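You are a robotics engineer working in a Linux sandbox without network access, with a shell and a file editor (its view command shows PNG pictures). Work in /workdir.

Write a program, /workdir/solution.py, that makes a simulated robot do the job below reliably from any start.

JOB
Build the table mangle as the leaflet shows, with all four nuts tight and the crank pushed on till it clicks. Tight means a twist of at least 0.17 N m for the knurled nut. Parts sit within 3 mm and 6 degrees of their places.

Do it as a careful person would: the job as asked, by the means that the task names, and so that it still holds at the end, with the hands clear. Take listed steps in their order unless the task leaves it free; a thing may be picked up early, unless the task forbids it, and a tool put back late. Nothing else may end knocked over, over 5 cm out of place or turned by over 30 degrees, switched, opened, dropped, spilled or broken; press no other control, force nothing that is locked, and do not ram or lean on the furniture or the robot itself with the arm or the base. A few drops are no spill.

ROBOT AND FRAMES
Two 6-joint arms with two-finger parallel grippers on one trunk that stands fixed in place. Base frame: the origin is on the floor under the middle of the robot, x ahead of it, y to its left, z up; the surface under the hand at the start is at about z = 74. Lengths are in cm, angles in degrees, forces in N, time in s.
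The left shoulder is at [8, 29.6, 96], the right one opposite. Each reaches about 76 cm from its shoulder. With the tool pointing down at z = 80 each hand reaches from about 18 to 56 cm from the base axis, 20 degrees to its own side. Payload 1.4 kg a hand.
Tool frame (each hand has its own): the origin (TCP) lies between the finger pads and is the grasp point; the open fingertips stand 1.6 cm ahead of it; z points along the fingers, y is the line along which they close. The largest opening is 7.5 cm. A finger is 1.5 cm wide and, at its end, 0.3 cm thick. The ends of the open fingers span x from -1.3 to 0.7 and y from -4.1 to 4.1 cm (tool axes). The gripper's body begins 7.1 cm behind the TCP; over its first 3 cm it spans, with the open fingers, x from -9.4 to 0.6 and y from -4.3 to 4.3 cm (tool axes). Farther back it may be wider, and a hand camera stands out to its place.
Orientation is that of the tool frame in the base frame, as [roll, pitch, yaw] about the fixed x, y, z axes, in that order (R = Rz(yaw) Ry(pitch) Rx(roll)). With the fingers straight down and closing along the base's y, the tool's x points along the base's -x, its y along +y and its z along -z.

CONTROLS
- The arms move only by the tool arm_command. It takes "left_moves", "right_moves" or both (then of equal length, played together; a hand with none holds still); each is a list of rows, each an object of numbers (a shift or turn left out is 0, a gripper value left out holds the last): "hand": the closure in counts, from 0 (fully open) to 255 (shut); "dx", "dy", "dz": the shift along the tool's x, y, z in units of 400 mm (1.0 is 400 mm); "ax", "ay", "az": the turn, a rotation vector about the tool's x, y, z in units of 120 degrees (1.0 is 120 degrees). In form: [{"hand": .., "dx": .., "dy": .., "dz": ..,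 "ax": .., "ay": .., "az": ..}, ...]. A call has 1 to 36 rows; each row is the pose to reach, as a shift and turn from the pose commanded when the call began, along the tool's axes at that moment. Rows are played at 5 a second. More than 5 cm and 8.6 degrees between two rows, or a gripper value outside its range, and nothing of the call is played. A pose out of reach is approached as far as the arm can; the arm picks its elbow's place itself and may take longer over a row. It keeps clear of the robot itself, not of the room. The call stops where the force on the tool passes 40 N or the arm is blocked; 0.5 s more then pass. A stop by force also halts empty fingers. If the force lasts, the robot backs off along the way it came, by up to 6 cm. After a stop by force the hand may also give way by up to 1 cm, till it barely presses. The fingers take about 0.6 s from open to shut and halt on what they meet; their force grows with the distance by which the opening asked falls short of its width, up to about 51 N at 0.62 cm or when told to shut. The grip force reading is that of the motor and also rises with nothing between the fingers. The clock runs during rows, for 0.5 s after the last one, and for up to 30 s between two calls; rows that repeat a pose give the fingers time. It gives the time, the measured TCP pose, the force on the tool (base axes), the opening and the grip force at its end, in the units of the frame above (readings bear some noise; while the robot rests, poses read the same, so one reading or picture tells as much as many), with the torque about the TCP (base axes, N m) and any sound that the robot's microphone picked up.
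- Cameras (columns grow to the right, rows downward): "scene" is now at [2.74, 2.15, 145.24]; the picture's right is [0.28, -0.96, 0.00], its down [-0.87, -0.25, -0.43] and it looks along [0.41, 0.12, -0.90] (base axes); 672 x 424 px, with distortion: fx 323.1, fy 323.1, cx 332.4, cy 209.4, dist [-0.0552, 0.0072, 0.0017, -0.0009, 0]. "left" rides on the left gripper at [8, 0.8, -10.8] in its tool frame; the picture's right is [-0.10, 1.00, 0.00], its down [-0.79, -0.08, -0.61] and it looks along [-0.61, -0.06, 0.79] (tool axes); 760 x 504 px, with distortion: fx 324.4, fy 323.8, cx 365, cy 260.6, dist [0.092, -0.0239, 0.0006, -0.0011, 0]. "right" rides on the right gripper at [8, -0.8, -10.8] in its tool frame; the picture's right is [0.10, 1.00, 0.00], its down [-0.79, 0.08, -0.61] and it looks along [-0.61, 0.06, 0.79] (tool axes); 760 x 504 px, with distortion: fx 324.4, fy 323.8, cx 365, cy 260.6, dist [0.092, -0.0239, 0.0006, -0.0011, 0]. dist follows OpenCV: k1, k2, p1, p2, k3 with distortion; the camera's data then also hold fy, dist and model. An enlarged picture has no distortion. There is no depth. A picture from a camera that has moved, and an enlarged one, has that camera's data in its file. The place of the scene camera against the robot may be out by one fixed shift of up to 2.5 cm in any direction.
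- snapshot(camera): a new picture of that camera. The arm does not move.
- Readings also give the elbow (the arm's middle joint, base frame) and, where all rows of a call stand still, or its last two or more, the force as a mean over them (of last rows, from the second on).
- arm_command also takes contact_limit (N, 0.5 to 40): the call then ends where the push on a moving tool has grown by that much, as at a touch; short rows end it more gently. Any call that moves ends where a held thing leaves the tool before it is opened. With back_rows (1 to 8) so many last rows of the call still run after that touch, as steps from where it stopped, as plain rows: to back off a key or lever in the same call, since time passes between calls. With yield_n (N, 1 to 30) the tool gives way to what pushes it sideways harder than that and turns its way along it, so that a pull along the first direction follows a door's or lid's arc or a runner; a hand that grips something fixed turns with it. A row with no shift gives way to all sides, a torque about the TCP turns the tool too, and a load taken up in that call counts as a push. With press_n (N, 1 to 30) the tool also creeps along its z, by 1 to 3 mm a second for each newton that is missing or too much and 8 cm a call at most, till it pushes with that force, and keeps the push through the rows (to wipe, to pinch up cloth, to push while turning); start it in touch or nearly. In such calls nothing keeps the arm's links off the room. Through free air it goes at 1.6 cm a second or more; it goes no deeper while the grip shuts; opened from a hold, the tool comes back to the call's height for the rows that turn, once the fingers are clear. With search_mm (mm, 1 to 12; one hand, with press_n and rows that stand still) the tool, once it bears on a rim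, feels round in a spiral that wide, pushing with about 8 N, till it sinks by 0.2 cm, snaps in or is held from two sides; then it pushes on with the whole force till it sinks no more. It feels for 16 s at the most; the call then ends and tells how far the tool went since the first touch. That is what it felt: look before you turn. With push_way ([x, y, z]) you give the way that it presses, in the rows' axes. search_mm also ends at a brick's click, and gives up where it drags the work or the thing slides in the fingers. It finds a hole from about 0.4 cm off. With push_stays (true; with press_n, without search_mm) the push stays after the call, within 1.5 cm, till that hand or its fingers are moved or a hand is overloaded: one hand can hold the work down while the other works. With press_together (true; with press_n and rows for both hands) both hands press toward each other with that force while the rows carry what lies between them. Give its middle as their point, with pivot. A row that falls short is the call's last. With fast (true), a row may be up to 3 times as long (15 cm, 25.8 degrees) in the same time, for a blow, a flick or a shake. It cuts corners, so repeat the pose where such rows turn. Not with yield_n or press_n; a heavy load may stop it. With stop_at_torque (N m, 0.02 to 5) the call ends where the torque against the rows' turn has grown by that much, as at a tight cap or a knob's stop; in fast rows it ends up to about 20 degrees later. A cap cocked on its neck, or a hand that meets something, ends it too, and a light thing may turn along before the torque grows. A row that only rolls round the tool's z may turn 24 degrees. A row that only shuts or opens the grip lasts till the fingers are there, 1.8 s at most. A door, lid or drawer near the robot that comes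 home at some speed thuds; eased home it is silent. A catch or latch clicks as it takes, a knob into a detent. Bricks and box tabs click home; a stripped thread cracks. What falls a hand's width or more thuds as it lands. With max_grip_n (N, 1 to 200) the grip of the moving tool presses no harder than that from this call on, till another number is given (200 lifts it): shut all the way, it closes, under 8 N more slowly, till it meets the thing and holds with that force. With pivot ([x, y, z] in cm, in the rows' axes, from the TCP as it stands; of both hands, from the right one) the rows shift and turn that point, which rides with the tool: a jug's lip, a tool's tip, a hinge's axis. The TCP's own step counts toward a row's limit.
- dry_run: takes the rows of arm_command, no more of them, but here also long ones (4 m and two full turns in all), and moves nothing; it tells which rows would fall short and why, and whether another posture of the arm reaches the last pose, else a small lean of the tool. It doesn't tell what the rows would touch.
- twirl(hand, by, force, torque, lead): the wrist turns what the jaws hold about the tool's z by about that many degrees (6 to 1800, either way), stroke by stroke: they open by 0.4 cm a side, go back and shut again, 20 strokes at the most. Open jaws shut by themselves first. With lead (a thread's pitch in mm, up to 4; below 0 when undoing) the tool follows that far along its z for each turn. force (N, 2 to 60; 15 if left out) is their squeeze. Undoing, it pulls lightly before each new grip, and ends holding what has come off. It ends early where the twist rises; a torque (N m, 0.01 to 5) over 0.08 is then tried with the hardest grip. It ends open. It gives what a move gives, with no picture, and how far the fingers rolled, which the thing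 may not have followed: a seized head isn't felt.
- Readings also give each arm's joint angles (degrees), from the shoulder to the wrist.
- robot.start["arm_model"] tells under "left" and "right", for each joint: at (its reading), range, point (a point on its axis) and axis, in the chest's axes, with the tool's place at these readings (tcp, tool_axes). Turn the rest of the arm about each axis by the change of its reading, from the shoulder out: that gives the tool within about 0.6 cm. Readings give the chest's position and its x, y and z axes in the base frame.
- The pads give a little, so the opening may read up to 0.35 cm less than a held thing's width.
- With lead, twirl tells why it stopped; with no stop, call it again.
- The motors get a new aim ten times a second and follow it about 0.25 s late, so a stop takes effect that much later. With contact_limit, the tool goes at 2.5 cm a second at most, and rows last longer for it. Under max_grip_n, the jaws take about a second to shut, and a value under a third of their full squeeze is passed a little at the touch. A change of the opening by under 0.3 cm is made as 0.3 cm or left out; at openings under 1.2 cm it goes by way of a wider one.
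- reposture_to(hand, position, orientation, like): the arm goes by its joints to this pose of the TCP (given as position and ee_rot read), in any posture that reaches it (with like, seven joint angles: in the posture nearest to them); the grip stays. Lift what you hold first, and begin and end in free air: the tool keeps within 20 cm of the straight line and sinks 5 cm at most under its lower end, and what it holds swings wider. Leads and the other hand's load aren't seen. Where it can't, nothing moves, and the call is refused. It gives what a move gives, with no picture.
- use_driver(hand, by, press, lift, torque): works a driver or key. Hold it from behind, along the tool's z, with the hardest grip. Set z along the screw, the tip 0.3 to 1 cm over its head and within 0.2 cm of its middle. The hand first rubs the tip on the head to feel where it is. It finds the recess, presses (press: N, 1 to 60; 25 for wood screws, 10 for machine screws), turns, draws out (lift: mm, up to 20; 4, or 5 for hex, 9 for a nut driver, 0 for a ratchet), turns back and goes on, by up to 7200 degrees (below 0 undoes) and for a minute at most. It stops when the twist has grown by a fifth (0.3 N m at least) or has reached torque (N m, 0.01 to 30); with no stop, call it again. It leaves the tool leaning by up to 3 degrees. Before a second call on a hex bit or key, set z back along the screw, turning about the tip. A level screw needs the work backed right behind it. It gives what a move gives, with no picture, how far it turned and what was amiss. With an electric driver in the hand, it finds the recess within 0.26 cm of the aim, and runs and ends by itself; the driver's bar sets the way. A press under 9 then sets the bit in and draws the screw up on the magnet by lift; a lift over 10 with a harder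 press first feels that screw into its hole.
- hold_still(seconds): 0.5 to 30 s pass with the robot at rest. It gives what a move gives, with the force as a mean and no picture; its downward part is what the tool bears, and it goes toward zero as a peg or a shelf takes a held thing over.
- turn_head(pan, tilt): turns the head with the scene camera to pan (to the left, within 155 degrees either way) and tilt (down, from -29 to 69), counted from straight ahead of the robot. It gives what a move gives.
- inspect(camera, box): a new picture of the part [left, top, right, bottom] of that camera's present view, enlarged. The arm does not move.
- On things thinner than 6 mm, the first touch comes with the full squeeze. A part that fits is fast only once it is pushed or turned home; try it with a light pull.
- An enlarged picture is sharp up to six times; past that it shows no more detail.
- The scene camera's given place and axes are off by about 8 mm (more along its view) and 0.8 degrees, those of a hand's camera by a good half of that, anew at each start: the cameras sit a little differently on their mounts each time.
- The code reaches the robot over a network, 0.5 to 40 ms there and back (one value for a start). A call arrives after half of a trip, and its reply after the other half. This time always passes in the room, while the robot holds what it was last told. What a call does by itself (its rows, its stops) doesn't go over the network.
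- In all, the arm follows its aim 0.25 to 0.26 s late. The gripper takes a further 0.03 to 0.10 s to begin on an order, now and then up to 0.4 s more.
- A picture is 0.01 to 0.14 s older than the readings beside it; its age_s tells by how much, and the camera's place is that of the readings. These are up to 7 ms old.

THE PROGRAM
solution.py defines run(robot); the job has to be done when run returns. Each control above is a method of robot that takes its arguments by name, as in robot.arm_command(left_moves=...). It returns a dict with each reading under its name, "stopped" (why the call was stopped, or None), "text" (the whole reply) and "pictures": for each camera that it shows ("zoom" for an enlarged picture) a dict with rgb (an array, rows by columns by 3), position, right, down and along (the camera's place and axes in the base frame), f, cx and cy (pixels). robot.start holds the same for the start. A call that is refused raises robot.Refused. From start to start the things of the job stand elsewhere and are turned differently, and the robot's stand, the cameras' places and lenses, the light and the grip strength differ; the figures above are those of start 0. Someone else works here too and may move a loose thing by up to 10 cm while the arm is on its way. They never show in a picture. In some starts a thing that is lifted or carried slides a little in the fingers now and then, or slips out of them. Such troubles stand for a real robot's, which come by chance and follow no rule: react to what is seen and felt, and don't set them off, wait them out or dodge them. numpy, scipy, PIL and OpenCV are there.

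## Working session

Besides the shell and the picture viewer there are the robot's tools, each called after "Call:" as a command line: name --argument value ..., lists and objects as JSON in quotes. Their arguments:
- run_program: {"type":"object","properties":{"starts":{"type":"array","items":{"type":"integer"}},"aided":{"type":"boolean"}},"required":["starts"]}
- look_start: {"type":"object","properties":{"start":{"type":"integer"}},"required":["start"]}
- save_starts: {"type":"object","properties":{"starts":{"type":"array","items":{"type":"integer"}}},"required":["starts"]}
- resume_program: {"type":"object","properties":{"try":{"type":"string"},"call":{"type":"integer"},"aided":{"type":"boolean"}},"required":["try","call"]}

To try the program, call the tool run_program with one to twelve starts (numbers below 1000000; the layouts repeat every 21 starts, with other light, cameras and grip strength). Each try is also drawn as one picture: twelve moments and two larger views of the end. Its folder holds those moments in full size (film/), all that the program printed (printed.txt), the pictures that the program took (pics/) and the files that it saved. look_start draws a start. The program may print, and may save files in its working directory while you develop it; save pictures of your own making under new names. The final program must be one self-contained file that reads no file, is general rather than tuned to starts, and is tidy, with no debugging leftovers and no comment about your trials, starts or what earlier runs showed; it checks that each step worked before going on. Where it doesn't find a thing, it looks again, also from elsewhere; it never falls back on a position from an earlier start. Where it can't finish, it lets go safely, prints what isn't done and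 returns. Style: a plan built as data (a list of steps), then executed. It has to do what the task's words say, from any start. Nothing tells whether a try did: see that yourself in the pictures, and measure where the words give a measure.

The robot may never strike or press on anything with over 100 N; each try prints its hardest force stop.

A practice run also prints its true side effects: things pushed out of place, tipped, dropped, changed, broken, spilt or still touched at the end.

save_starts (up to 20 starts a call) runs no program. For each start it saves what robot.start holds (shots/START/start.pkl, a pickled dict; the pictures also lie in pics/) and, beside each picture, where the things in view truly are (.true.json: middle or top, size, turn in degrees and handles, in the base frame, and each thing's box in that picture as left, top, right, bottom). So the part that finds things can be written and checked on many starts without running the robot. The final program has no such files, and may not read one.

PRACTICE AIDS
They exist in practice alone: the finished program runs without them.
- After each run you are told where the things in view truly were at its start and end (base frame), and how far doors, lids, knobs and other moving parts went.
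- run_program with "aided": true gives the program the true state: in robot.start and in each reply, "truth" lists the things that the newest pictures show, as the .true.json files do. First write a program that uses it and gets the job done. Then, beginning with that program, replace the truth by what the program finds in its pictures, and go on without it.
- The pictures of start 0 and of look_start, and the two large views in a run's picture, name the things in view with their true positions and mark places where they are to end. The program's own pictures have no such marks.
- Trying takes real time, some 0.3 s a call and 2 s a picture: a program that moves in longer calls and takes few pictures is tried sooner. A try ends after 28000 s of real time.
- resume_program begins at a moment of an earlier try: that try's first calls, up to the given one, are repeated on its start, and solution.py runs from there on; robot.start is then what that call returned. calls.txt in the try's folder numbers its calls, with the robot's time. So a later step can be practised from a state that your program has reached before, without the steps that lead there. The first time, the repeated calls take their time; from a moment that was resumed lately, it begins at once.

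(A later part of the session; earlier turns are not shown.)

```bash
cd /workdir; W=150 ./L 047_start49 343 520 ' (sided|room|rest|side|missing|small|frame) ' | head -90
```

```text
c343 STATE 0 t=726 real=1264
c343 STEP 1 fit drip pan
c343 legs drip pan 1 .60 left leans -.01 0 [32.48 58.15 75.00] [35.04 13.20 75.40]
c346 refine drip pan .53 [-.18 -.09 0] .06 #51
c346 confirm drip pan .71 1.00
c349 refine drip pan .50 [0 .02 -.02] .03 #52
c351 gripped drip pan 5.45 58.10 [.07 -.01 -.09 0 .40 .02]
c358 held drip pan .40 [-.08 -.01 .23 .01 -3.46 .06] #53
c359 held drip pan .32 [.32 -.02 .12 .03 -1.02 -.14] #56
c359   ERR drip pan [.28 .01 .69] tilt .32 [0]
c359 align drip pan 7.77 .29 [-.01 .11 7.79 -.15 -.56 -.52] 
c362 held drip pan .36 [-.12 -.01 .25 .01 1.40 -.12] #59
c362 held drip pan .38 [-.13 -.01 .29 .01 1.68 -.11] #60
c363 held drip pan .36 [.10 -.01 .27 .01 1.41 -.16] #63
c363   ERR drip pan [.24 .09 .60] tilt 4.58 [1]
c363 align drip pan 1.70 1.02 [-.22 .27 1.60 .63 4.38 -.42] 
c363 TROUBLE the drip pan lies badly in the fingers
c368 held drip pan .16 [-.17 0 .21 -.03 -3.22 -.04] #66
c368 held drip pan .37 [-.15 0 .77 -.01 -.03 .03] #67
c371 legs drip pan 1 .93 left leans -10 -9.86 [28.00 53.00 75.00] [35.09 13.10 75.36]
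c374 refine drip pan .47 [-.14 -.22 -.01] .13 #68
c374 confirm drip pan .69 1.00
c377 refine drip pan .50 [.03 .01 -.01] .04 #69
c379 gripped drip pan 5.45 57.60 [.03 .02 .01 .05 .32 -.16]
c384 held drip pan .59 [.24 0 -.06 .01 -.12 -.02] #70
c385 held drip pan .48 [.22 -.01 .08 -.05 2.12 .23] #73
c385   ERR drip pan [.02 .08 -.23] tilt 1.80 [1]
c385 align drip pan 7.65 .84 [-.27 -.03 7.37 .43 1.86 -.02] 
c390 held drip pan .59 [.41 0 -.01 0 .27 -.03] #76
c391 held drip pan .39 [.45 -.03 .22 .13 -1.92 -.51] #79
c391   ERR drip pan [-.09 .20 -.21] tilt 4.31 [2]
c391 align drip pan 1.70 .95 [.29 -.04 1.80 -.03 -4.28 .44] 
c396 held drip pan .35 [.46 -.07 .22 .10 -1.90 -.38] #82
c396 held drip pan .55 [.44 0 -.02 0 -.44 -.03] #83
c397   ERR drip pan [-.15 .11 .09] tilt 1.33 [2]
c397 align drip pan .85 .42 [.18 .10 .99 -.33 1.21 .02] 
c400 held drip pan .35 [.46 -.06 .21 .10 -1.84 -.38] #86
c400 held drip pan .54 [.45 0 -.01 0 -.40 -.03] #87
c401   ERR drip pan [-.05 .12 -.06] tilt 1.41 [1]
c401 align drip pan .85 .29 [.07 .10 .74 .05 1.40 .07] 
c404 held drip pan .35 [.46 -.07 .21 .10 -1.87 -.37] #90
c404 held drip pan .55 [.44 0 -.03 .01 -.61 -.03] #91
c405   ERR drip pan [-.05 .11 -.05] tilt 1.05 [0]
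c405 align drip pan .85 .29 [.05 .03 .75 .11 -.98 .45] 
c408 held drip pan .35 [.45 -.07 .21 .10 -1.93 -.38] #94
c408 held drip pan .53 [.44 0 -.03 0 -.53 -.02] #95
c409   ERR drip pan [-.22 .10 -.07] tilt .65 [1]
c409 align drip pan .85 .10 [.07 .02 .83 -.15 -.31 .12] 
c411 rock [-.36 .26 1.97 8.53 3.78 -.61] [.84 .10 -1.20]
c412 rock [-.36 .28 1.29 8.63 3.78 -.59] [-.52 1.30 1.39]
c413 rock [.75 .21 1.24 8.65 1.51 -.14] [-.60 .21 -.50]
c414 rock [.77 .18 1.33 8.72 .91 -.16] [.56 1.20 -1.31]
c415 rock [.70 .15 .85 8.67 -1.67 -.18] [1.08 -1.20 2.81]
c416 rock [.73 -.23 .90 9.30 -1.87 -1.62] [.97 3.56 1.78]
c417 rock [.68 -.27 .96 9.20 -1.96 -1.63] [1.15 3.27 -2.12]
c419 rock [.63 -.29 .48 .47 -2.13 -1.73] [.93 1.68 -1.51]
c420 rock [.55 -.13 .23 .12 -1.80 -1.13] [-.45 3.53 3.68]
c421 rock [.48 -.06 .22 .23 -1.70 -1.01] [2.21 2.24 4.49]
c421 rocked [-.48 .06 .22 -.23 1.70 -1.01] [.40 3.10 4.50]
c422 held drip pan .39 [.45 -.03 .07 .03 -1.84 -.15] #98
c422 held drip pan .55 [.46 0 -.03 0 -2.01 .02] #99
c423   ERR drip pan [-.26 .09 .12] tilt .91 [2]
c423 in? [-.43 .18 .42 -.22 .94 -1.10]
c427 fitted drip pan .57 [.11 -.07 .45 -9.77 .76 -.90] #104
c427 verify .57 (1.00 .16 9.84)
c431 fitted drip pan .45 [.01 -.03 .66 -.21 .59 -1.39] #107
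c431 verify .45 (0.77 .03 1.53)
c435 fitted drip pan .52 [.01 -.05 .65 .12 1.03 -1.05] #110
c435 verify .52 (0.83 .06 1.47)
c435 TROUBLE the drip pan does not sit in its place
c435 legs drip pan 1 .67 left leans -10.97 -9.94 [35.00 13.13 77.06] [35.05 13.10 75.42]
c438 refine drip pan .58 [.93 .20 -.04] .08 #111
c441 refine drip pan .36 [.05 -.01 .09] .36 #112
c443 gripped drip pan 5.45 57.80 [-.01 0 -.06 .21 -.14 -.04]
c447 held drip pan .40 [-.07 .01 .21 -.02 -4.80 .07] #113
c448 held drip pan .29 [-.34 .02 .39 -.01 -2.05 -.14] #116
c448   ERR drip pan [0 .04 .16] tilt 3.05 [0]
c448 align drip pan 7.71 .86 [.27 -.07 7.46 .37 -3.13 .33] 
c453 held drip pan .40 [.07 .01 .39 -.02 -4.60 -.01] #119
c454 held drip pan .36 [.17 0 .39 .04 -7.47 -.14] #122
c454   ERR drip pan [.26 .04 .27] tilt 4.91 [3]
c454 align drip pan 1.70 1.00 [.08 .14 1.87 .23 -4.85 .25] 
c459 held drip pan .45 [.13 0 .42 0 -8.13 -.07] #125
c459 held drip pan .57 [-.09 .01 .37 -.04 -7.57 .08] #126
c460   ERR drip pan [-.16 .07 .11] tilt .83 [2]
c460 align drip pan .85 .32 [.30 -.07 .91 -.55 -.03 -.18] 
c463 held drip pan .49 [.12 .01 .42 -.02 -8.26 -.03] #129
c464   ERR drip pan [.21 .06 .10] tilt .91 [1]
c464 align drip pan .85 .27 [-.07 -.06 .70 -.66 .14 -.23] 
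c467 held drip pan .49 [.11 .01 .42 -.02 -8.30 -.02] #132
```

```bash
cd /workdir/dev; cat move.py
```

```text
from shop import *
from functools import lru_cache, reduce

# ---------------------------------------------------------------- moving things over the table

GYRATION, FRAME_FRICTION, RUN_UP, DETOUR = 13., 21., 6., 45
FINGERTIP = np.array([0.25, 0, 1.47])
STRIDES = 2 * np.exp(1j * np.radians(np.arange(0, 360, 15)))
LANE, BERTH = Shape([box(-16.5, 16.5, -10.5, 10.5, 0, 8)]), Shape([box(-9, 9, -6.2, 6.2, 0, 8)])
FOOTPRINT = np.vstack([line_of(a, b, 1.6)[1:] for loop in [rounded(14.95, 7.43, 2)[::3]] for a, b in zip(loop, np.roll(loop, 1, 0))] +
                      [[(x, y) for x in (-13.3, -11.7, 11.7, 13.3) for y in (-9.4, 9.4)]]) @ (1, 1j)
HOLDS = np.array([x + 1j * y for x in (CHEEK, -CHEEK) for y in (2.4, -2.4, BOARD_PEG, -BOARD_PEG)])
HOLD_OF_GRIP = np.abs((FRAME.grips[:, :2, 3] @ (1, 1j))[:, None] - HOLDS).argmin(1)
BIT_OF_GRIP = [np.sum(HOLD_OF_GRIP[:g] == hold) for g, hold in enumerate(HOLD_OF_GRIP)]
BACK_OF_HAND = np.array([[-7.5, 0, -9.5], [7.5, 0, -11.8], [-4.4, 0, -14], [-4.4, 0, -21]])
CROSS = [(0, 0), (1, 0), (-1, 0), (0, 1), (0, -1)]
PLAYS = {RAIL: (0.06, 0.06, 0.04), BOARD: (0.06, 0.06, 0.04), DRIVE_ROLLER: (0.4, 0.06, 0.06), TOP_ROLLER: (0.4, 0.06, 0.06)}
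MOVABLE = {RAIL: 1.5, PAN: 2.5, BOARD: 3., CRANK: 4., WOOD: 1., BRASS: 1., SPRING: 1., NUT: 1.}


def dragged(middle, facing, hold, step):
    """The frame after a short drag by one of its points. Places and directions on the table are complex numbers."""
    lever = facing * hold
    turn = np.exp(1j * (step * lever.conj()).imag / (GYRATION ** 2 + np.abs(lever) ** 2))
    return middle + step + lever * (1 - turn), facing * turn


def drag_force(lever, step):
    """The force that makes the frame follow such a drag, as a share of its friction."""
    spin_rate = (step * lever.conj()).imag / (GYRATION ** 2 + np.abs(lever) ** 2)
    slide = step - 1j * spin_rate * lever
    return slide / np.hypot(np.abs(slide), GYRATION * spin_rate)


def plane_points(spots):
    return np.stack([spots.real, spots.imag], -1)


def frame_pose(middle, facing):
    return on_table([middle.real, middle.imag, np.angle(facing, deg=True)])


def discomfort(middle, facing):
    """How badly a place of the frame suits the work of the left arm on it."""
    out = middle - foot('left')[:2] @ (1, 1j)
    studs = np.abs(out[..., None] + facing[..., None] * HOLDS[[0, 1, 4, 5]])
    skew = np.abs((facing * out.conj()).real) / np.abs(out)
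    return ((np.maximum(0, studs - 40) / 6) ** 2 + (np.maximum(0, 26 - studs) / 3) ** 2).sum(-1) + (np.maximum(0, np.abs(out) - 37) / 3) ** 2 + (skew / 0.45) ** 2


def suits_crank(middle, facing):
    """Whether the crank's end of the frame points where the left arm can work on it."""
    angle = np.angle(facing / (middle - foot('left')[:2] @ (1, 1j)), deg=True)
    return (np.abs(angle + 100) < 20) | (np.abs(angle - 130) < 25)


@lru_cache(None)
def frame_grip_table(side):
    """For each hold, distance and heading of the frame, the grips that an arm can take, as bits."""
    distance, angle = np.meshgrid(np.arange(90.), np.radians(np.arange(0, 360, 5)), indexing='ij')
    F = np.tile(np.eye(4), distance.shape + (1, 1))
    F[..., :3, :3], F[..., 0, 3], F[..., 1:3, 3] = spin(2, angle), foot(side)[0] + distance, (foot(side)[1], TABLE)
    table = np.zeros((len(HOLDS),) + distance.shape, np.int64)
    for g, hold in enumerate(HOLD_OF_GRIP):
        table[hold] |= (solve_joints(side, F @ FRAME.grips[g])[1] > 9) << BIT_OF_GRIP[g]
    return table


def frame_grips_at(middle, facing, hold):
    """The grips, as bits, that the arms can take on a hold of the frame."""
    bits = 0
    for side in SIDES:
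        out = middle - foot(side)[:2] @ (1, 1j)
        angle = np.round(np.angle(facing / out, deg=True) / 5).astype(int) % 72
        bits = bits << 30 | frame_grip_table(side)[hold, np.minimum(89, np.round(np.abs(out)).astype(int)), angle]
    return bits


def roomy_grips(relief, middle, facing):
    """The grips, as bits, with which a hand keeps clear of a relief. The second axis of the places counts the holds."""
    bits = np.zeros(middle.shape, np.int64)
    for hold, bit, points in zip(HOLD_OF_GRIP, BIT_OF_GRIP, apply(FRAME.grips, BACK_OF_HAND)):
        spots = middle[:, hold, :, None] + facing[:, hold, :, None] * (points[:, :2] @ (1, 1j))
        bits[:, hold] |= (relief.under(plane_points(spots), 3.) < TABLE + points[:, 2] - 2.5).all(-1) << bit
    return bits << 30 | bits


def fingertip_poses(points, directions, rng):
    """Tool poses with the shut fingertips at some points and along some directions, rolled at random."""
    z = unit(directions)
    x = unit(np.cross(z, rng.normal(size=z.shape)))
    T = np.tile(np.eye(4), (len(z), 1, 1))
    T[:, :3, :3] = np.stack([x, np.cross(z, x), z], -1)
    T[:, :3, 3] = points - T[:, :3, :3] @ FINGERTIP
    return T


class Drag:
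    """A straight pull on a hold of the frame, with the places that the frame passes."""

    def __init__(self, middle, facing, hold, way, count):
        self.hold, self.way, self.step, self.places = hold, way, STRIDES[way], [(middle, facing)]
        for _ in range(count):
            self.places.append(dragged(*self.places[-1], HOLDS[hold], self.step))
        self.poses = np.array([frame_pose(*place) for place in self.places])


class Mover(Shop):
    """Drags the frame, and whatever else is out of reach, to where the hands can work."""

    friction = FRAME_FRICTION

    def side_view(self, *things):
        """Pictures (one or none) of the frame and some things from the scene camera, its pose fitted to the frame."""
        frame = self.frame
        view = self.scene_view(np.vstack([apply(t.T, t.shape.corners) for t in (frame, *things)]), 1.5, 0.)
        score, known = 0., self.frame_in_scene
        if np.less(gap(known, frame.T), (1.5, 3)).all():
            score, T, _ = best_fit([view], frame.shape, [known], stiffness(0.5, 0.6), 0.1, self.cover(frame), fine=0.05)
        if score < 0.45:
            starts = [on_table(level(frame.T)) @ shift(a, b) for a in (-0.7, 0, 0.7) for b in (-0.7, 0, 0.7)]
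            score, T, _ = best_fit([view], frame.shape, starts, stiffness(0.8, 1.), 0.3, self.cover(frame), 3, 0.05)
        trace('side', score, untwist(inv(frame.T) @ T) * UNITS)  #DEV
        if score < 0.3:
            return []
        self.frame_in_scene, view.T = T, frame.T @ inv(T) @ view.T
        return [view]

    def see_frame(self, views, spread, side=(), arm=None, without=None):
        """Brings the frame's pose up to date as a hand's camera sees it. Returns how well the pictures bear it out.

        The large parts on the frame count as well, and so do the arm's fingers and their load, which a side view shows."""
        frame, bundle, centre = self.frame, Bundle(), shift(*self.frame.shape.centre)
        hold = stiffness((spread, spread, 0.1 + spread / 3), (0.2 + spread, 0.2 + spread, 0.2 + 2 * spread), centre)
        anchor = shift(*frame.centre[:2], TABLE) @ turn_z(level(frame.T)[2]) if spread > 0.2 else frame.T
        body = bundle.add(0, anchor, hold, frame.shape, self.cover(frame))
        bundle.places[body] = frame.T
        for thing in self.things:
            if thing.place is not None and thing.kind in PLAYS and thing is not without:
                bundle.add(body, thing.place, stiffness(PLAYS[thing.kind], 0.25), thing.shape, self.cover(thing))
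        for view in views:
            bundle.carry(view, 0)
        for view in side:
            bundle.carry(view, bundle.add(body, np.eye(4), stiffness(0.15, 0.3, centre)))
        if arm:
            things = [(t.shape, t.T, 0.05) for t in self.things if t in self.assembly or t is arm.held]
            fingers_body = bundle.add(0, views[0].tool, stiffness(0.08, 0.3), hand(arm.opening)[0], things, side)
            if arm.held:
                slide = 0.06 if arm.held.kind is SPRING else 0.25
                held = bundle.add(fingers_body, between_pads(arm.in_hand, arm.grip), self.hold_of(arm, slide, 20 * slide), arm.held.shape, self.cover(arm.held))
                bundle.places[held] = arm.in_hand
        bundle.watch(160)
        first, sights, fits = bundle.places, bundle.sights, []
        for reach in (spread, 3 * spread):
            bundle.sights = sights
            for start in [anchor @ shift(a * reach, b * reach) for a, b in CROSS] if reach > 0.2 else [frame.T]:
                bundle.arrange(first[:body] + [start] + first[body + 1:])
                bundle.fit(np.geomspace(max(0.2, 1.5 * reach), 0.12, 3))
                fits.append((bundle.merit(0.04), bundle.places))
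            bundle.arrange(max(fits, key=lambda f: f[0])[1])
            bundle.watch(500)
            bundle.fit((0.1, 0.07))
            T, of_frame = bundle.pose(body), [body in (k, tie[0]) for k, tie in enumerate(bundle.ties)]
            score = bundle.share(0.04, [s for s in bundle.sights if of_frame[s[0]] == (s[2] in views)])
            if score > 0.45:
                break
        trace('frame', score, untwist(inv(frame.T) @ T) * UNITS, 'merits', np.array([f[0] for f in fits]), view=views[0], items=[(s[1], bundle.pose(s[0])) for s in bundle.sights if s[2] is views[0]])  #DEV
        for view in side: trace('sided', view=view, items=[(s[1], bundle.pose(s[0])) for s in bundle.sights if s[2] is view])  #DEV
        if score > 0.25:
            self.set_frame(T)
            if arm and arm.held:
                arm.held.T = bundle.pose(held)
                arm.in_hand = inv(views[0].tool) @ arm.held.T
        return score

    def chart(self, things, margin):
        """For each cell of the table, as bits, which of some things lie within a margin; the last bit is for all else."""
        cells = np.stack(np.meshgrid(*map(np.arange, CELLS), indexing='ij'), -1) * CELL + CORNER
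        fixed = [(t.shape, t.T) for t in self.things if t not in things + self.assembly]
        chart = ((Relief(fixed).under(cells, margin) > TABLE + 0.1) | (inset(self.outline, cells) < margin - 1)) << len(things)
        for bit, thing in enumerate(things):
            heights = np.zeros(CELLS, np.float32)
            stamp(heights, thing.shape, thing.T)
            chart |= (cv2.dilate(heights, disc(margin / CELL)) > 0) << bit
        return chart

    def frame_ways(self, banned, fixed, thrift):
        """The best series of drags for the frame, and the things that lie in its way.

        Some first drags are banned, some things are fixed, and a gain of less than thrift is not worth a drag."""
        things = [t for t in self.of_kind(*MOVABLE) if t not in fixed + self.assembly]
        prices, hard, soft = [MOVABLE[t.kind] for t in things], self.chart(things, 0.3), self.chart(things, 1.4)
        rollers = [t for t in self.of_kind(*ROLLERS) if t.place is None]
        berths = Relief([(BERTH, on_table(level(t.T))) for t in rollers]).heights > TABLE + 1
        tall = Relief([(t.shape, t.T) for t in self.of_kind(LEAFLET)])

        def met(chart, middle, facing):
            return reduce(np.bitwise_or, (chart[cell_of(plane_points(middle + facing * point))] for point in FOOTPRINT))

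        def price(bits):
            return sum(p * (bits >> bit & 1) for bit, p in enumerate(prices))

        def drawback(middle, facing):
            return discomfort(middle, facing) + (6 * met(berths, middle, facing) if rollers else 20 * ~suits_crank(middle, facing))

        middle, facing = (self.frame.T[:2, [3, 0]].T @ (1, 1j))[:, None]
        hold = np.arange(len(HOLDS))[:, None]
        best, close = (drawback(middle, facing)[0] - thrift, [], 0), met(soft, middle, facing) & ~(1 << len(things))
        costs, struck, ways = np.zeros(1), np.zeros(1, int), [[]]
        for depth in range(6):
            m, f, cost, bits = (a[:, None, None] + np.zeros((len(HOLDS), len(STRIDES)), a.dtype) for a in (middle, facing, costs, struck))
            grips, layers = frame_grips_at(m, f, hold) & roomy_grips(tall, m, f), []
            cost += np.where(np.abs(HOLDS.imag) > 5, 0.5, 0.6 if rollers else np.inf)[:, None]
            for k in banned * (depth == 0):
                cost[0][k] = np.inf
            for _ in range(11):
                m, f = dragged(m, f, HOLDS[hold], STRIDES)
                grips = grips & frame_grips_at(m, f, hold) & roomy_grips(tall, m, f)
                effort = 0.15 * np.maximum(0, -(STRIDES / (f * HOLDS[hold].real)).real * CHEEK / 2)
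                effort += np.maximum(0, np.abs(drag_force(f * HOLDS[hold], STRIDES)) - 0.8) * (0.3 if rollers else 1.5)
                live = np.nonzero((grips > 0) & np.isfinite(cost))
                touched, near = met(hard, m[live], f[live]), met(soft, m[live], f[live])
                bits, cost, before = bits.copy(), np.full(cost.shape, np.inf), cost[live]
                bits[live] |= touched | near & ~close
                cost[live] = np.where(touched >> len(things), np.inf, before + 0.04 + effort[live] + 0.6 * (near >> len(things)) + 0.2 * (near & close > 0))
                layers.append((m, f, cost, bits))
            m, f, cost, bits = map(np.array, zip(*layers))
            live = np.nonzero(np.isfinite(cost))
            m, f, cost, bits = m[live], f[live], cost[live], bits[live]
            total = cost + price(bits) + drawback(m, f)
            cells = np.c_[m.real / 3, m.imag / 3, np.angle(f) * 6].round()[np.argsort(total)]
            chosen = np.argsort(total)[np.sort(np.unique(cells, axis=0, return_index=True)[1])[:300]]
            if not len(chosen):
                break
            ways = [ways[b] + [(middle[b], facing[b], h, d, n + 1)] for n, b, h, d in np.transpose(live)[chosen]]
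            middle, facing, costs, struck = m[chosen], f[chosen], cost[chosen], bits[chosen]
            best = min(best, (total[chosen[0]], ways[0], struck[0]), key=lambda b: b[0])
        trace('ways', best[0], len(best[1]))  #DEV
        return [Drag(*drag) for drag in best[1]], [t for bit, t in enumerate(things) if best[2] >> bit & 1]

    def grip_for(self, drag):
        """The arm and the number of the grip that suit a drag best, or None."""
        options, around, loaded, whole = [], self.relief(*self.assembly), self.relief(self.frame), self.relief()
        for arm in self.arms:
            for g in np.nonzero(HOLD_OF_GRIP == drag.hold)[0]:
                tools, opening = drag.poses @ FRAME.grips[g], FRAME.widths[g] + FRAME.spare
                q, room = arm.joints(np.concatenate([tools[[0, -1]] @ shift(z=-RUN_UP), tools]))
                if room.min() > 3 and not arm.shuns(tools[0]) and arm.free(q[0], whole, opening, shy=False):
                    if arm.free(q, around, opening, 0.4, shy=False).all() and arm.free(q[2], loaded, opening, shy=False):
                        options.append((FRAME.costs[g] + 0.3 * max(0, 15 - room.min()), arm, g))
        return min(options, key=lambda o: o[0])[1:] if options else None

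    def drag_frame(self, drag, arm, g):
        """Grips the frame and pulls it along. Returns whether it has followed."""
        frame, grip, width = self.frame, FRAME.grips[g], FRAME.widths[g]
        arm.shunned.append(frame.T @ grip)
        self.go(arm, frame.T @ grip @ shift(z=-RUN_UP), width + FRAME.spare)
        self.follow_frame(arm, 0.8)
        arm.reach(frame.T @ grip @ shift(z=-3))
        self.follow_frame(arm, 0.2)
        arrived = arm.feel(frame.T @ grip)
        if arrived:
            arm.close()
        trace('frame grip', arm.side, g, arm['width'], untwist(inv(frame.T @ grip) @ arm.T) * UNITS, np.array(arm['wrist_force']))  #DEV
        if arrived and abs(arm['width'] + 0.1 - width) < 0.5:
            arm.shunned.pop()
            start, held, lift = frame.T @ inv(drag.poses[0]), inv(frame.T) @ arm.T, 3.
            for middle, facing in drag.places + drag.places[-1:]:
                T, force = start @ frame_pose(middle, facing), self.friction * drag_force(facing * HOLDS[drag.hold], drag.step)
                stopped = arm.push(T @ held, np.array([force.real, force.imag, lift]))
                lift = np.clip(lift + 0.4 * (arm['wrist_force'][2] + 2), 0, 10)
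                trace('drag', force.real, force.imag, np.array(arm['wrist_force']), np.array(arm['torque']), arm['width'], (arm.T - T @ held)[:3, 3], rvec(arm.T @ inv(T @ held)) * 57.3, *frame_truth(self, T))  #DEV
                lag = ((T @ held - arm.T)[:2, 3] @ (1, 1j) / drag.step).real * abs(drag.step)
                self.friction = np.clip(self.friction + 1.5 * lag, 14, 33)
                if stopped or gap(arm.T, T @ held)[0] > 3 or arm['width'] < width - 0.7:
                    break
            for _ in range(2):
                arm.push(arm.T, 0 * UP)
            self.set_frame(on_table(level(arm.T @ inv(held))))
        else:
            arm.commanded = arm.measured
        arm.open(width + FRAME.spare)
        arm.withdraw(arm.aim @ shift(z=-RUN_UP))
        arm.settle()
        self.follow_frame(arm, 1.5)
        trace('dragged', level(frame.T) - level(drag.poses[-1]), *frame_truth(self, frame.T))  #DEV
        return gap(frame.T @ grip, drag.poses[-1] @ grip)[0] < 0.6 * gap(*drag.poses[[0, -1]] @ grip)[0]

    def follow_frame(self, arm, spread):
        if self.see_frame([arm.look()], spread) < 0.3:
            raise Astray('the frame is not where it was')
        self.set_frame(on_table(level(self.frame.T)) if spread > 1 else self.frame.T)

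    def detours(self, thing, around):
        """For the shifts of a thing on a grid of centimetres, the length of the way on to where it lies free and handy."""
        slides = table_grid(1., (-DETOUR, -DETOUR), (DETOUR + 1, DETOUR + 1)) - (0, 0, TABLE)
        moved = slides[:, :, None] + apply(thing.T, thing.kind.skin[::1 + len(thing.kind.skin) // 100])
        passable, roomy = ((around.under(moved, margin) < moved[..., 2] + 0.3).all(-1) for margin in (0.4, 2.5))
        distance = np.min([np.linalg.norm((slides + thing.centre - foot(side))[..., :2], axis=-1) for side in SIDES], 0)
        lengths = np.where(roomy & (inset(self.outline, moved).min(-1) > 2), 6 * np.maximum(0, np.abs(distance - 37) - 5), 300.)
        for _ in range(2 * DETOUR):
            lengths = np.where(passable, np.minimum(lengths, cv2.erode(lengths, disc(1)) + 1), 300.)
        return lengths

    def nudge_ways(self, thing):
        """Free straight slides of a thing, those first after which it is best to be gripped."""
        around, points, ways = self.relief(thing), apply(thing.T, thing.kind.skin), []
        detours = self.detours(thing, around)
        for direction in section(circle(1, n=24), 2, 0):
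            for length in range(1, 15):
                moved = points + length * direction
                if (around.under(moved, min(1.2, 0.2 * length)) > moved[:, 2] + 0.3).any() or inset(self.outline, moved).min() < min(0, length - 6):
                    break
                if length in (4, 8, 14):
                    cost = self.taking_cost(thing, shift(*length * direction) @ thing.T, around)
                    detour = detours[tuple(np.round(DETOUR + length * direction[:2]).astype(int))]
                    ways.append((cost + min(detour, 20) / 4 if np.isfinite(cost) else 14 + detour / 4, length * direction))
        return [way for _, way in sorted(ways, key=lambda w: w[0])]

    def hook_for(self, thing, slide, n=60000):
        """The cost, the arm and the tool's pose with which the shut fingertips best slide a thing some way."""
        u, options, direction = self.rng.uniform, [], unit(slide)
        alone, around, whole = Relief([(thing.shape, thing.T)]), self.relief(thing), self.relief()
        across, rim = np.cross(UP, direction), apply(thing.T, thing.kind.skin)
        tips = rim[self.rng.integers(len(rim), size=n)] - direction * u(0.5, 4.5, (n, 1))
        tips[:, 2] = around.under(tips, 0.6) + u(0.35, 1.4, n)
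        tips = tips[tips[:, 2] > alone.under(tips, 0.4)]
        for arm in self.arms:
            n, outward = len(tips), np.radians(heading(thing.centre - foot(arm.side)))
            lean = np.radians(u(0, 68, n))
            swing = outward + u(-1, 1, n) * np.interp(lean, (0.4, 0.9), (np.pi, 0.4))
            T = fingertip_poses(tips, np.c_[np.sin(lean) * np.cos(swing), np.sin(lean) * np.sin(swing), -np.cos(lean)], self.rng)
            T = T[arm.joints(T)[1] > 2][:2500]
            q, room = arm.joints(np.array([T, raised(T, 3), *(shift(*slide * share) @ T for share in (0.5, 1.2))]))
            ok = np.nonzero(room.min(0) > 1.8)[0]
            ok = ok[arm.free(q[0, ok], whole, 0, 0.15, shy=False)]
            ok = ok[arm.free(q[2:, ok], around, 0, 0.1, shy=False).all(0)]
            points = apply(shift(*2 * direction) @ T[ok], hand(0)[1])
            bite = (alone.under(points, 0.1) - points[..., 2]).clip(0) * (hand(0)[1][:, 2] > -2)
            offset = np.abs(((points - rim.mean(0)) @ across * bite).sum(1)) / (bite.sum(1) + 1e-9)
            cost = (5 * offset / thing.shape.radius + 0.5 / (bite.max(1, initial=0) + 1e-9) + 2 * (1 + T[ok, 2, 2]) +
                    0.1 * np.maximum(0, 10 - room[:, ok].min(0)))
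            options += [(c, arm, U) for c, U in zip(cost, T[ok]) if c < 8]
        return min(options, key=lambda o: o[0], default=(np.inf, None, None))

    def nudge(self, thing):
        """Slides a thing that cannot be gripped to a better place with the shut fingertips."""
        options = []
        for rank, slide in enumerate(self.nudge_ways(thing)):
            cost, arm, T = self.hook_for(thing, slide)
            options += [(cost + 0.2 * rank, arm, T, slide)] if arm else []
            if len(options) == 4:
                break
        if not options:
            return self.make_room(thing)
        cost, arm, T, slide = min(options, key=lambda o: o[0])
        trace('nudge', thing.kind.name, cost, arm.side, slide, T[:3, 3] - thing.centre, T[:3, 2])  #DEV
        hook = inv(thing.T) @ T
        self.go(arm, raised(T, 3), 0.)
        self.confirm(arm, thing)
        T = pose(T, apply(thing.T, hook[:3, 3]))
        T = next(U for U in (shift(*unit(slide) * k) @ T for k in np.arange(0, 3, 0.1)) if arm.joints(raised(U, 2))[1] > 1)
        arm.sag = np.zeros(6)
        arm.reach(raised(T, 1.5))
        if arm.feel(T):
            arm.feel(shift(*slide * 1.15) @ raised(T, 0.1 - min(0.7, apply(T, FINGERTIP)[2] - self.ground(T[:3, 3])[2] - 0.35)), limit=25.)
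        trace('nudged', (arm.T - T)[:3, 3], np.array(arm['wrist_force']))  #DEV
        thing.T = shift(*(arm.T - T)[:2, 3] * 0.85) @ thing.T
        arm.withdraw(raised(arm.T, 5))
        self.lose(thing, arm)

    def make_room(self, thing):
        """Sets aside a loose thing that keeps the hands from another. If there is none, the other is looked for afresh."""
        for other in self.of_kind(*MOVABLE):
            if other is not thing and other.place is None and np.linalg.norm(other.centre - thing.centre) < 25:
                if np.isfinite(self.taking_cost(thing, thing.T, self.relief(thing, other)) + self.taking_cost(other, other.T, self.relief(other))):
                    return self.clear_away(other, [(BERTH, on_table(level(thing.T)) @ turn) for turn in (STRAIGHT, ACROSS)])
        self.lose(thing)
        raise NoGrip(f'the {thing.kind.name} is out of reach')

    def taking_cost(self, thing, T, relief):
        """What the best grip on a thing would cost if it lay at some pose."""
        station = Station(thing.kind, T, self.arms, relief)
        for k in range(len(self.arms)):
            station.check(k)
        return station.taking().min()

    def fetch(self, things, goals):
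        """Like bring, but a thing that no hand can take is nudged."""
        try:
            return self.bring(things, goals)
        except NoGrip:
            stuck = [t for t in things if t in self.things and not np.isfinite(self.taking_cost(t, t.T, self.relief(t)))]
            if stuck:
                self.nudge(stuck[self.rng.integers(len(stuck))])
            raise

    def clear_away(self, thing, keep_off):
        """Sets a thing down somewhere off some shapes."""
        relief = self.relief(thing)
        stops = [Station(thing.kind, T, self.arms, relief, cost=c) for c, T in self.free_poses(thing, keep_off)]
        if not stops:
            raise NoGrip(f'there is no room to set the {thing.kind.name} aside')
        arm, _, T = self.fetch([thing], stops)
        self.put(arm, T)

    def place_frame(self):
        """Clears the way and drags the frame till it stands where the arms can work on it."""
        banned, fixed, count, thrift = [], [], len(self.things), 0.3
        for _ in range(40):
            if len(self.things) < count:
                self.take_stock(PARTS)
            count = len(self.things)
            drags, things = self.frame_ways(banned, fixed, thrift)
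            trace('way', [(int(d.hold), int(np.angle(d.step, deg=True)), 2 * len(d.poses) - 2) for d in drags], [t.kind.name for t in things])  #DEV
            if not drags:
                return
            drag, choice = drags[0], self.grip_for(drags[0])
            if things:
                thing = min(things, key=lambda t: t.shape.radius)
                try:
                    self.clear_away(thing, [(LANE, T) for drag in drags for T in drag.poses[::-2]])
                except NoGrip:
                    fixed.append(thing)
            elif choice and self.drag_frame(drag, *choice):
                banned, thrift = [], thrift + 0.15
            else:
                thrift += 0.5 * bool(choice)
                banned.append((drag.hold, drag.way if sum(hold == drag.hold for hold, _ in banned) < 2 else slice(None)))
```

```bash
cd /workdir/dev; cat parts.py | sed -n 1,188p
```

```text
from kin import *
from functools import lru_cache, reduce

# ---------------------------------------------------------------- the parts

TABLE = 74.
CHEEK, STUD, BOARD_PEG = 12.5, 2.9, 7.
BASE_TOP, SLOT_FLOOR, BRACKET_TOP, POST_TOP, SPACER_TOP, STUD_TOP = 1.4, 5.6, 8.39, 16.25, 19.31, 21.4
HALF_TURN = [np.eye(4), turn_z(180)]


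def frame_shape():
    solids = [prism(rounded(14.95, 7.43, 2), 2, 0.4, BASE_TOP, 'base')]
    for sx in (1, -1):
        x = sx * CHEEK
        solids.append(prism([(-6.16, BASE_TOP), (6.16, BASE_TOP), (4, SLOT_FLOOR), (-4, SLOT_FLOOR)], 0, x - 0.97, x + 0.97))
        for sy in (1, -1):
            post = [(0.9, SLOT_FLOOR), (4, SLOT_FLOOR), (4, 15.84), (3.7, POST_TOP), (1.12, POST_TOP), (0.9, 15.86)]
            bracket = [(4, 3.67), (9.38, 7.78), (9.38, BRACKET_TOP), (4, BRACKET_TOP)]
            solids.append(prism(np.array(post) * (sy, 1), 0, x - 0.97, x + 0.97))
            solids.append(prism(np.array(bracket) * (sy, 1), 0, x - 0.78, x + 0.78))
            solids += rod(2, (x, sy * STUD), 0.65, POST_TOP, SPACER_TOP, 'spacer')
            solids += rod(2, (x, sy * STUD), 0.29, SPACER_TOP, STUD_TOP, 'stud', (0, 0.1))
            solids += rod(2, (x, sy * BOARD_PEG), 0.37, BRACKET_TOP, 9.89, 'peg', (0, 0.14))
    return Shape(solids, spacing=0.2)


def bearing_solids(back, face):
    """Block with two flanges and a round seat in one face."""
    r, depth = 0.83, 0.37
    ys = np.linspace(-1, 1, 7) * math.sqrt(r * r - (r - depth) ** 2)
    zs = np.r_[face, face - np.sign(face - back) * (np.sqrt(r * r - ys ** 2) - r + depth), face]
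    solids = []
    for x0, x1, half in ((-1.07, 1.07, 0.79), (1.07, 1.47, 1.33), (-1.47, -1.07, 1.33)):
        y = np.r_[-half, ys, half]
        solids += [prism([(y[i], back), (y[i + 1], back), (y[i + 1], zs[i + 1]), (y[i], zs[i])], 0, x0, x1)
                   for i in range(8)]
    return solids


def roller_shape(long_end):
    solids = rod(0, (0, 0), 2.5, -10.8, 10.8, 'body', (0.2, 0.2)) + rod(0, (0, 0), 0.8, -10.8, -14.4, 'shaft', (0, 0.12))
    if long_end:
        solids += rod(0, (0, 0), 0.8, 10.8, 15.1, 'shaft') + rod(0, (0, 0), 0.6, 15.1, 17.2, 'shaft', (0, 0.12))
    else:
        solids += rod(0, (0, 0), 0.8, 10.8, 14.4, 'shaft', (0, 0.12))
    return Shape(solids, [ring(circle(1.7), 0, s * 10.8) for s in (1, -1)], spacing=0.2)


def rail_shape():
    x = np.linspace(-11.4, 11.4, 17)
    arch = np.r_[np.c_[x, 3.8 - 2.93 * (x / 11.4) ** 2], [(11.4, 0), (-11.4, 0)]]
    solids = [box(s * 11.4, s * 13.8, -4.1, 4.1, 0, 0.76, 'plate') for s in (1, -1)] + [prism(arch, 1, -0.72, 0.72)]
    holes = [ring(circle(0.36, (a * CHEEK, b * STUD)), 2, 0.76) for a in (1, -1) for b in (1, -1)]
    return Shape(solids, holes, spacing=0.15)


def pan_shape():
    wall = Solid(section(rounded(9.8, 2.55, 0.75), 2, 0), section(rounded(10, 2.75, 0.75), 2, 2))
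    return Shape([wall], [ring(rounded(9.8, 2.55, 0.55), 2, 2)], spacing=0.15, doubt=0.2)


def nut_shape():
    solids = rod(2, (0, 0), 0.71, 0, 0.55) + rod(2, (0, 0), 1.17, 0.55, 1.6, bevel=(0.05, 0.1))
    return Shape(solids, [ring(circle(0.33), 2, z) for z in (0, 1.6)], spacing=0.06)


def board_shape():
    holes = [ring(circle(0.44, (s * CHEEK, 0)), 2, 1.2) for s in (1, -1)]
    return Shape([box(-13.8, 13.8, -2.4, 2.4, 0, 1.2)], holes, spacing=0.15)


def crank_shape():
    arm = [(0.79, -1), (0.79, -6.08), (0, -6.63), (-0.79, -6.08), (-0.79, -1)]
    handle = [(2.9, 0.75), (3.4, 1.12), (5., 1.05), (7.7, 1.27), (8.85, 1.27), (9.45, 0.75)]
    solids = rod(0, (0, 0), 1.28, 0, 2.92, bevel=(0.06, 0.06)) + [prism(arm, 0, 2.25, 2.89)]
    solids += [cone(0, (0, -5.7), r0, r1, x0, x1, 'handle') for (x0, r0), (x1, r1) in zip(handle, handle[1:])]
    return Shape(solids, [ring(circle(0.74), 0, 0), ring(circle(1.28), 0, 2.12)], spacing=0.1)


def pinches(centres, closing, width, leans, depths=(0.65,), cost=0.):
    """Grips as (tool pose in the part's frame, width, cost). closing turns the tool about the centre."""
    return [(shift(*centre) @ closing @ tool(0, lean) @ shift(0.05, 0, -depth), width, cost + 0.3 * i + 0.4 * j)
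            for i, centre in enumerate(centres) for lean in leans for j, depth in enumerate(depths)]


@lru_cache(None)
def finger_skin(opening):
    return skin([s for s in fingers(opening) if s.tag == 'finger'], 0.6)


def set_down(shape, T):
    """A pose shifted so that the shape stands on the level plane with its middle over the origin."""
    return shift(*-apply(T, shape.centre)[:2], -apply(T, shape.corners)[:, 2].min()) @ T


class Kind:
    """A sort of thing: its shape and paint, the turns that leave it unchanged, its grips and how it can lie."""

    def __init__(self, name, count, shape, paint, turns, grips=(), ups=((0, 0, 1),), spare=1.6):
        self.name, self.count, self.shape, self.paint, self.turns = name, count, shape, paint, np.array(turns)
        grips = [g for g in grips if shape.distance(apply(g[0], finger_skin(g[1] + 0.4))).min() > 0]
        self.grips, self.widths, self.costs = (np.array([g[k] for g in grips]) for k in range(3))
        self.spare, self.small = spare, shape.radius < 4
        self.skin = skin(shape.solids, 0.9)
        self.rests = [set_down(shape, pose(Rotation.align_vectors([(0, 0, 1)], [up])[0].as_matrix())) for up in unit(ups)]
        self.stands = [T for T in self.rests if np.abs(T[2, :3]).max() > 0.99]

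    def turned_over(self, T):
        return T @ shift(z=self.shape.hi[2]) @ turn_x(180)

    def nearest(self, T, other):
        """Of the poses that look the same as T, the one that is turned least from another."""
        T = min(T @ self.turns, key=lambda U: gap(U, other)[1])
        axis = np.abs(unit(rvec(self.turns[1]))) if len(self.turns) > 2 else np.zeros(3)
        return T @ pose(rot(axis * rvec(inv(T) @ other)))

    def yaws(self, rest, step):
        """Headings that all give a different look in one way of lying."""
        same = sum(abs((rest @ T @ inv(rest))[2, 2] - 1) < 1e-6 for T in self.turns)
        return np.linspace(0, 360 / same, math.ceil(360 / same / step), endpoint=False) if same < 8 else [0.]


ANY_LEAN, SOME_LEAN = range(-165, 181, 15), range(-30, 46, 5)
ABOUT_X, ABOUT_Z = [turn_x(a) for a in range(0, 360, 15)], [turn_z(a) for a in range(0, 360, 15)]
ALONG = [(x, 0) for x in (0, 2, -2, 4, -4)]
STRAIGHT, ACROSS = np.eye(4), turn_z(90)
BLOCK_UPS = [(0, 0, 1), (0, 1, 0), (1, 0, 0)]
WOOD_HEIGHT = 2.2

FRAME = Kind('frame', 1, frame_shape(), 'red', HALF_TURN,
             [(T @ grip, width, cost) for T in HALF_TURN for s in (1, -1) for grip, width, cost in
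              pinches([(s * CHEEK, -BOARD_PEG, 7.1)], ACROSS, 1.6, (43, 50, 57), (0.3,)) +
              pinches([(s * CHEEK, BOARD_PEG, 7.1)], ACROSS, 1.6, (-30, -45), (0.3,)) +
              pinches([(s * CHEEK, -2.6, 12)], ACROSS, 2., (50, 60, 70), (0.2,), 1.) +
              pinches([(s * CHEEK, 2.6, 12)], ACROSS, 2., (-30, -45), (0.2,), 1.) +
              pinches([(-CHEEK, s * 2.45, 12.2)], STRAIGHT, 3.1, (62,), (-0.4,), 1.5) +
              pinches([(-CHEEK, s * 2.45, 14.)], STRAIGHT, 3.1, (40,), (0.,), 2.) +
              pinches([(CHEEK, s * 2.45, 12)], STRAIGHT, 3.1, (-35, -45), (0.,), 1.5)], spare=1.1)
PAN = Kind('drip pan', 1, pan_shape(), 'white', HALF_TURN,
           [g for lean in SOME_LEAN for g in pinches([(x + lean / 5.7, 0, 1.2) for x in (-0.2, 0.7, 0.05, 0.45, -0.5, 1.)], STRAIGHT, 5.4, [lean])],
           spare=1.8)
WOOD = Kind('wooden bearing', 2, Shape(bearing_solids(0, WOOD_HEIGHT), spacing=0.07), 'brown', HALF_TURN,
            pinches([(0, 0, 1.3), (0, 0, 1.65), (0, 0, 0.9)], ACROSS, 3., ANY_LEAN, (0.65, 1.)) +
            pinches([(1.1, 0, 1.1), (-1.1, 0, 1.1)], STRAIGHT, 2.8, ANY_LEAN, (0.65, 1.), 1.), BLOCK_UPS)
BRASS = Kind('brass bearing', 2, Shape(bearing_solids(3.03, 0.05) + rod(2, (0, 0), 0.46, 3.03, 4.23, bevel=(0, 0.12)), spacing=0.07),
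             'brass', HALF_TURN, pinches([(0, 0, 2.), (0, 0, 2.4), (0, 0, 1.5)], ACROSS, 3., ANY_LEAN, (0.65, 1.)) +
             pinches([(1.1, 0, 1.6), (-1.1, 0, 1.6)], STRAIGHT, 2.8, ANY_LEAN, (0.65, 1.), 1.), BLOCK_UPS)
DRIVE_ROLLER = Kind('drive roller', 1, roller_shape(True), 'black', ABOUT_X,
                    [g for flip in HALF_TURN for g in pinches([(x, 0, 0) for x in (0.3, 1.8, -1.2)], flip, 5., SOME_LEAN, (0.,))])
TOP_ROLLER = Kind('top roller', 1, roller_shape(False), 'cream', ABOUT_X + [turn_z(180) @ T for T in ABOUT_X],
                  pinches([(x, 0, 0) for x in (0, 1.5, -1.5)], STRAIGHT, 5., SOME_LEAN, (0.,)))
SPRING = Kind('spring', 2, Shape(rod(2, (0, 0), 0.88, 0, 2.6, bevel=(0.07, 0.07)), [ring(circle(0.61), 2, z) for z in (0, 2.6)],
                                 spacing=0.06, doubt=0.25),
              'steel', ABOUT_Z + [shift(z=2.6) @ turn_x(180) @ T for T in ABOUT_Z],
              [g for lean in (*range(-90, 91, 15), 23, 50) for g in
               pinches([(0, 0, 1.7), (0, 0, 1.3)], STRAIGHT, 1.8, [lean], (0.5, 0.9), min(3, ((lean - 38) / 12) ** 2))],
              [(0, 0, 1), (1, 0, 0)])
RAIL = Kind('top rail', 1, rail_shape(), 'red', HALF_TURN,
            pinches([(x, y, 2.7) for x, y in ALONG], STRAIGHT, 1.45, SOME_LEAN))
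NUT = Kind('knurled nut', 4, nut_shape(), 'brass', ABOUT_Z, pinches([(0, 0, 1.1)], STRAIGHT, 2.35, (*ANY_LEAN, 8, 22, 48.5), (0.6, 0.85)),
           [(0, 0, 1), (0.47, 0, 0.88), (0.75, 0, 0.66), (1, 0, 0), (0, 0, -1)])
BOARD = Kind('feed board', 2, board_shape(), 'pine', HALF_TURN,
             pinches([(x, y, 0.75) for x, y in ALONG], STRAIGHT, 4.8, SOME_LEAN, (0.95, 1.25)))
CRANK = Kind('crank', 1, crank_shape(), 'black', [np.eye(4)],
             [g for a in (90, -90) for flip in HALF_TURN for g in
              pinches([(x, 0, -5.7) for x in (6.2, 5, 8)], turn_x(a) @ flip, 2.3, SOME_LEAN, (0.6,))], [(0, 1, 0), (0, -1, 0)])
SHAFT_END = Shape(rod(0, (0, 0), 0.8, -13.6, -14.47, bevel=(0, 0.12)), spacing=0.05)
ROLLERS = (DRIVE_ROLLER, TOP_ROLLER)
PARTS = [FRAME, RAIL, DRIVE_ROLLER, TOP_ROLLER, BOARD, PAN, CRANK, BRASS, NUT, WOOD, SPRING]

PEG_BOARD = Kind('peg board', 1, Shape([box(-13, 13, -4.9, 4.9, 0, 0.9)]), 'oak', HALF_TURN)
CRADLE = Kind('cradle', 1, Shape([box(-6.4, 6.4, -7.7, 7.7, 0, 0.9), box(-5.8, 5.8, -7, 7, 0.9, 1.2, drawn=False)]),
              'brown', HALF_TURN)
LEAFLET = Kind('leaflet', 1, Shape([prism([(0, 0), (15, 26.1), (15.1, 26.1), (20, 0)], 1, -21, 21)], spacing=0.5),
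               'cream', [np.eye(4)])
FIXTURES = [LEAFLET, PEG_BOARD, CRADLE]


class Thing:
    """A thing in the room. A fitted part has a place in the frame's coordinates and moves with it."""

    def __init__(self, kind, T, score=0.):
        self.kind, self.shape, self.T, self.score, self.place = kind, kind.shape, T, score, None

    @property
    def centre(self):
        return apply(self.T, self.shape.centre)
```

```bash
cd /workdir; for d in runs/04[4-7]_start*; do echo "$d $(grep -c 'rocked' $d/log.txt) $(awk '/STEP 1 /{on=1} /STEP 2 /{on=0} on&&/TROUBLE/{n++} END{print n+0}' $d/log.txt) | $(grep -m2 ' rock ' $d/log.txt | tail -1 | cut -d']' -f1 | cut -d'[' -f2) | $(grep -m3 ' rock ' $d/log.txt | tail -1 | cut -d']' -f1| cut -d'[' -f2) | $(grep -m1 'fitted drip' $d/log.txt | cut -d' ' -f5-11)"; done | sed 's/-0\.00/0/g; s/ 0\./ ./g; s/-0\./-./g; s/runs.//'
```

```text
044_start22 1 1 |  |  | .62 [0.02 .02 .20 1.21 -.16 .30]
044_start23 2 7 |  |  | .49 [0 -.13 .63 .18 .24 .46]
044_start26 1 0 |  |  | .60 [0.00 .08 .35 .58 -.23 -.30]
044_start27 1 0 |  |  | .65 [0.00 -.03 -.02 .20 -.18 -.11]
044_start28 1 0 |  |  | .51 [-.07 .07 .35 -.84 .04 -1.09]
044_start31 1 0 |  |  | .58 [-.01 -.01 -.02 -.07 -.16 -.15]
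044_start38 3 2 |  |  | .49 [0.01 .11 .41 .96 -.03 -1.02]
044_start40 1 2 |  |  | .61 [0.02 -.06 .08 .28 -.08 -.13]
045_start38 1 0 | -.48 .39 1.31 8.93 4.11 -.12 | .13 .39 1.10 8.84 3.34 .04 | .64 [0.05 -.05 .06 -.22 -.37 .01]
046_start21 2 1 | -.32 .37 1.14 8.54 3.76 -.19 | .23 .34 1.01 8.77 3.01 -.10 | .62 [0 .10 .24 6.67 -.06 -.15]
046_start24 1 0 | -.37 .37 1.22 8.68 3.93 -.18 | .60 .38 1.04 8.95 2.11 -.55 | .63 [0.04 .01 .04 -.14 -.14 .03]
046_start25 1 0 | -.30 .29 1.14 8.61 3.48 -.58 | .40 .34 .89 9.06 2.35 -.83 | .63 [-.05 -.13 .06 -.48 -.78 -.10]
046_start29 0 0 |  |  | 
046_start34 1 0 | -.41 .26 1.19 8.75 3.75 -.41 | .12 .30 1.13 8.75 3.26 -.47 | .64 [-.03 -.06 .04 -.15 -.40 -.02]
046_start35 5 5 | -.18 .31 1.23 8.20 3.89 -.06 | .18 .44 1.22 8.83 3.52 -.11 | .45 [0.02 -.07 .07 3.92 -.26 .17]
046_start36 1 0 | -.34 .44 1.26 8.61 3.85 -.53 | .30 .31 1.03 8.61 2.83 -.71 | .58 [0.02 .11 .09 1.45 .06 -.24]
046_start39 1 0 | -.33 .34 1.23 8.80 3.91 -.40 | .29 .38 1.07 8.81 2.88 -.65 | .62 [0.02 -.09 .03 .30 -.42 -.18]
047_start42 1 0 | -.35 .38 1.23 8.82 4.17 -.27 | .17 .49 1.07 8.89 3.17 -.49 | .58 [-.04 -.02 .07 -.18 -.73 .18]
047_start43 1 1 | -.29 .32 1.09 9.00 3.71 -.22 | .30 .36 1.07 8.82 2.70 -.63 | .60 [-.02 .06 .08 -.39 .26 -.19]
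047_start44 2 5 | -.46 .38 1.12 8.79 4.22 -.48 | .25 .35 .91 8.55 2.88 -.68 | .26 [0.02 -.08 .50 9.52 -.11 -1.45]
047_start46 2 0 | -.37 .29 1.26 8.66 3.68 -.27 | .23 .37 1.20 8.77 3.45 -.66 | .63 [-.06 -.10 -.03 -3.32 -.10 -.21]
047_start48 1 0 | -.30 .44 1.14 8.59 3.74 -.47 | .22 .53 1.05 8.79 3.13 -.57 | .63 [0.01 -.03 .07 .48 -.25 -.31]
047_start49 2 9 | -.36 .28 1.29 8.63 3.78 -.59 | .75 .21 1.24 8.65 1.51 -.14 | .57 [0.11 -.07 .45 -9.77 .76 -.90]
047_start56 1 0 | -.42 .30 1.25 8.43 4.09 -.38 | .29 .31 1.13 8.57 2.92 -.09 | .70 [-.02 -.07 .11 .29 .07 -.16]
047_start60 1 0 | -.39 .41 1.17 8.88 3.90 -.36 | -.02 .33 .99 8.86 3.46 -.28 | .68 [0.03 -.06 -.04 .79 -.35 -.09]
```

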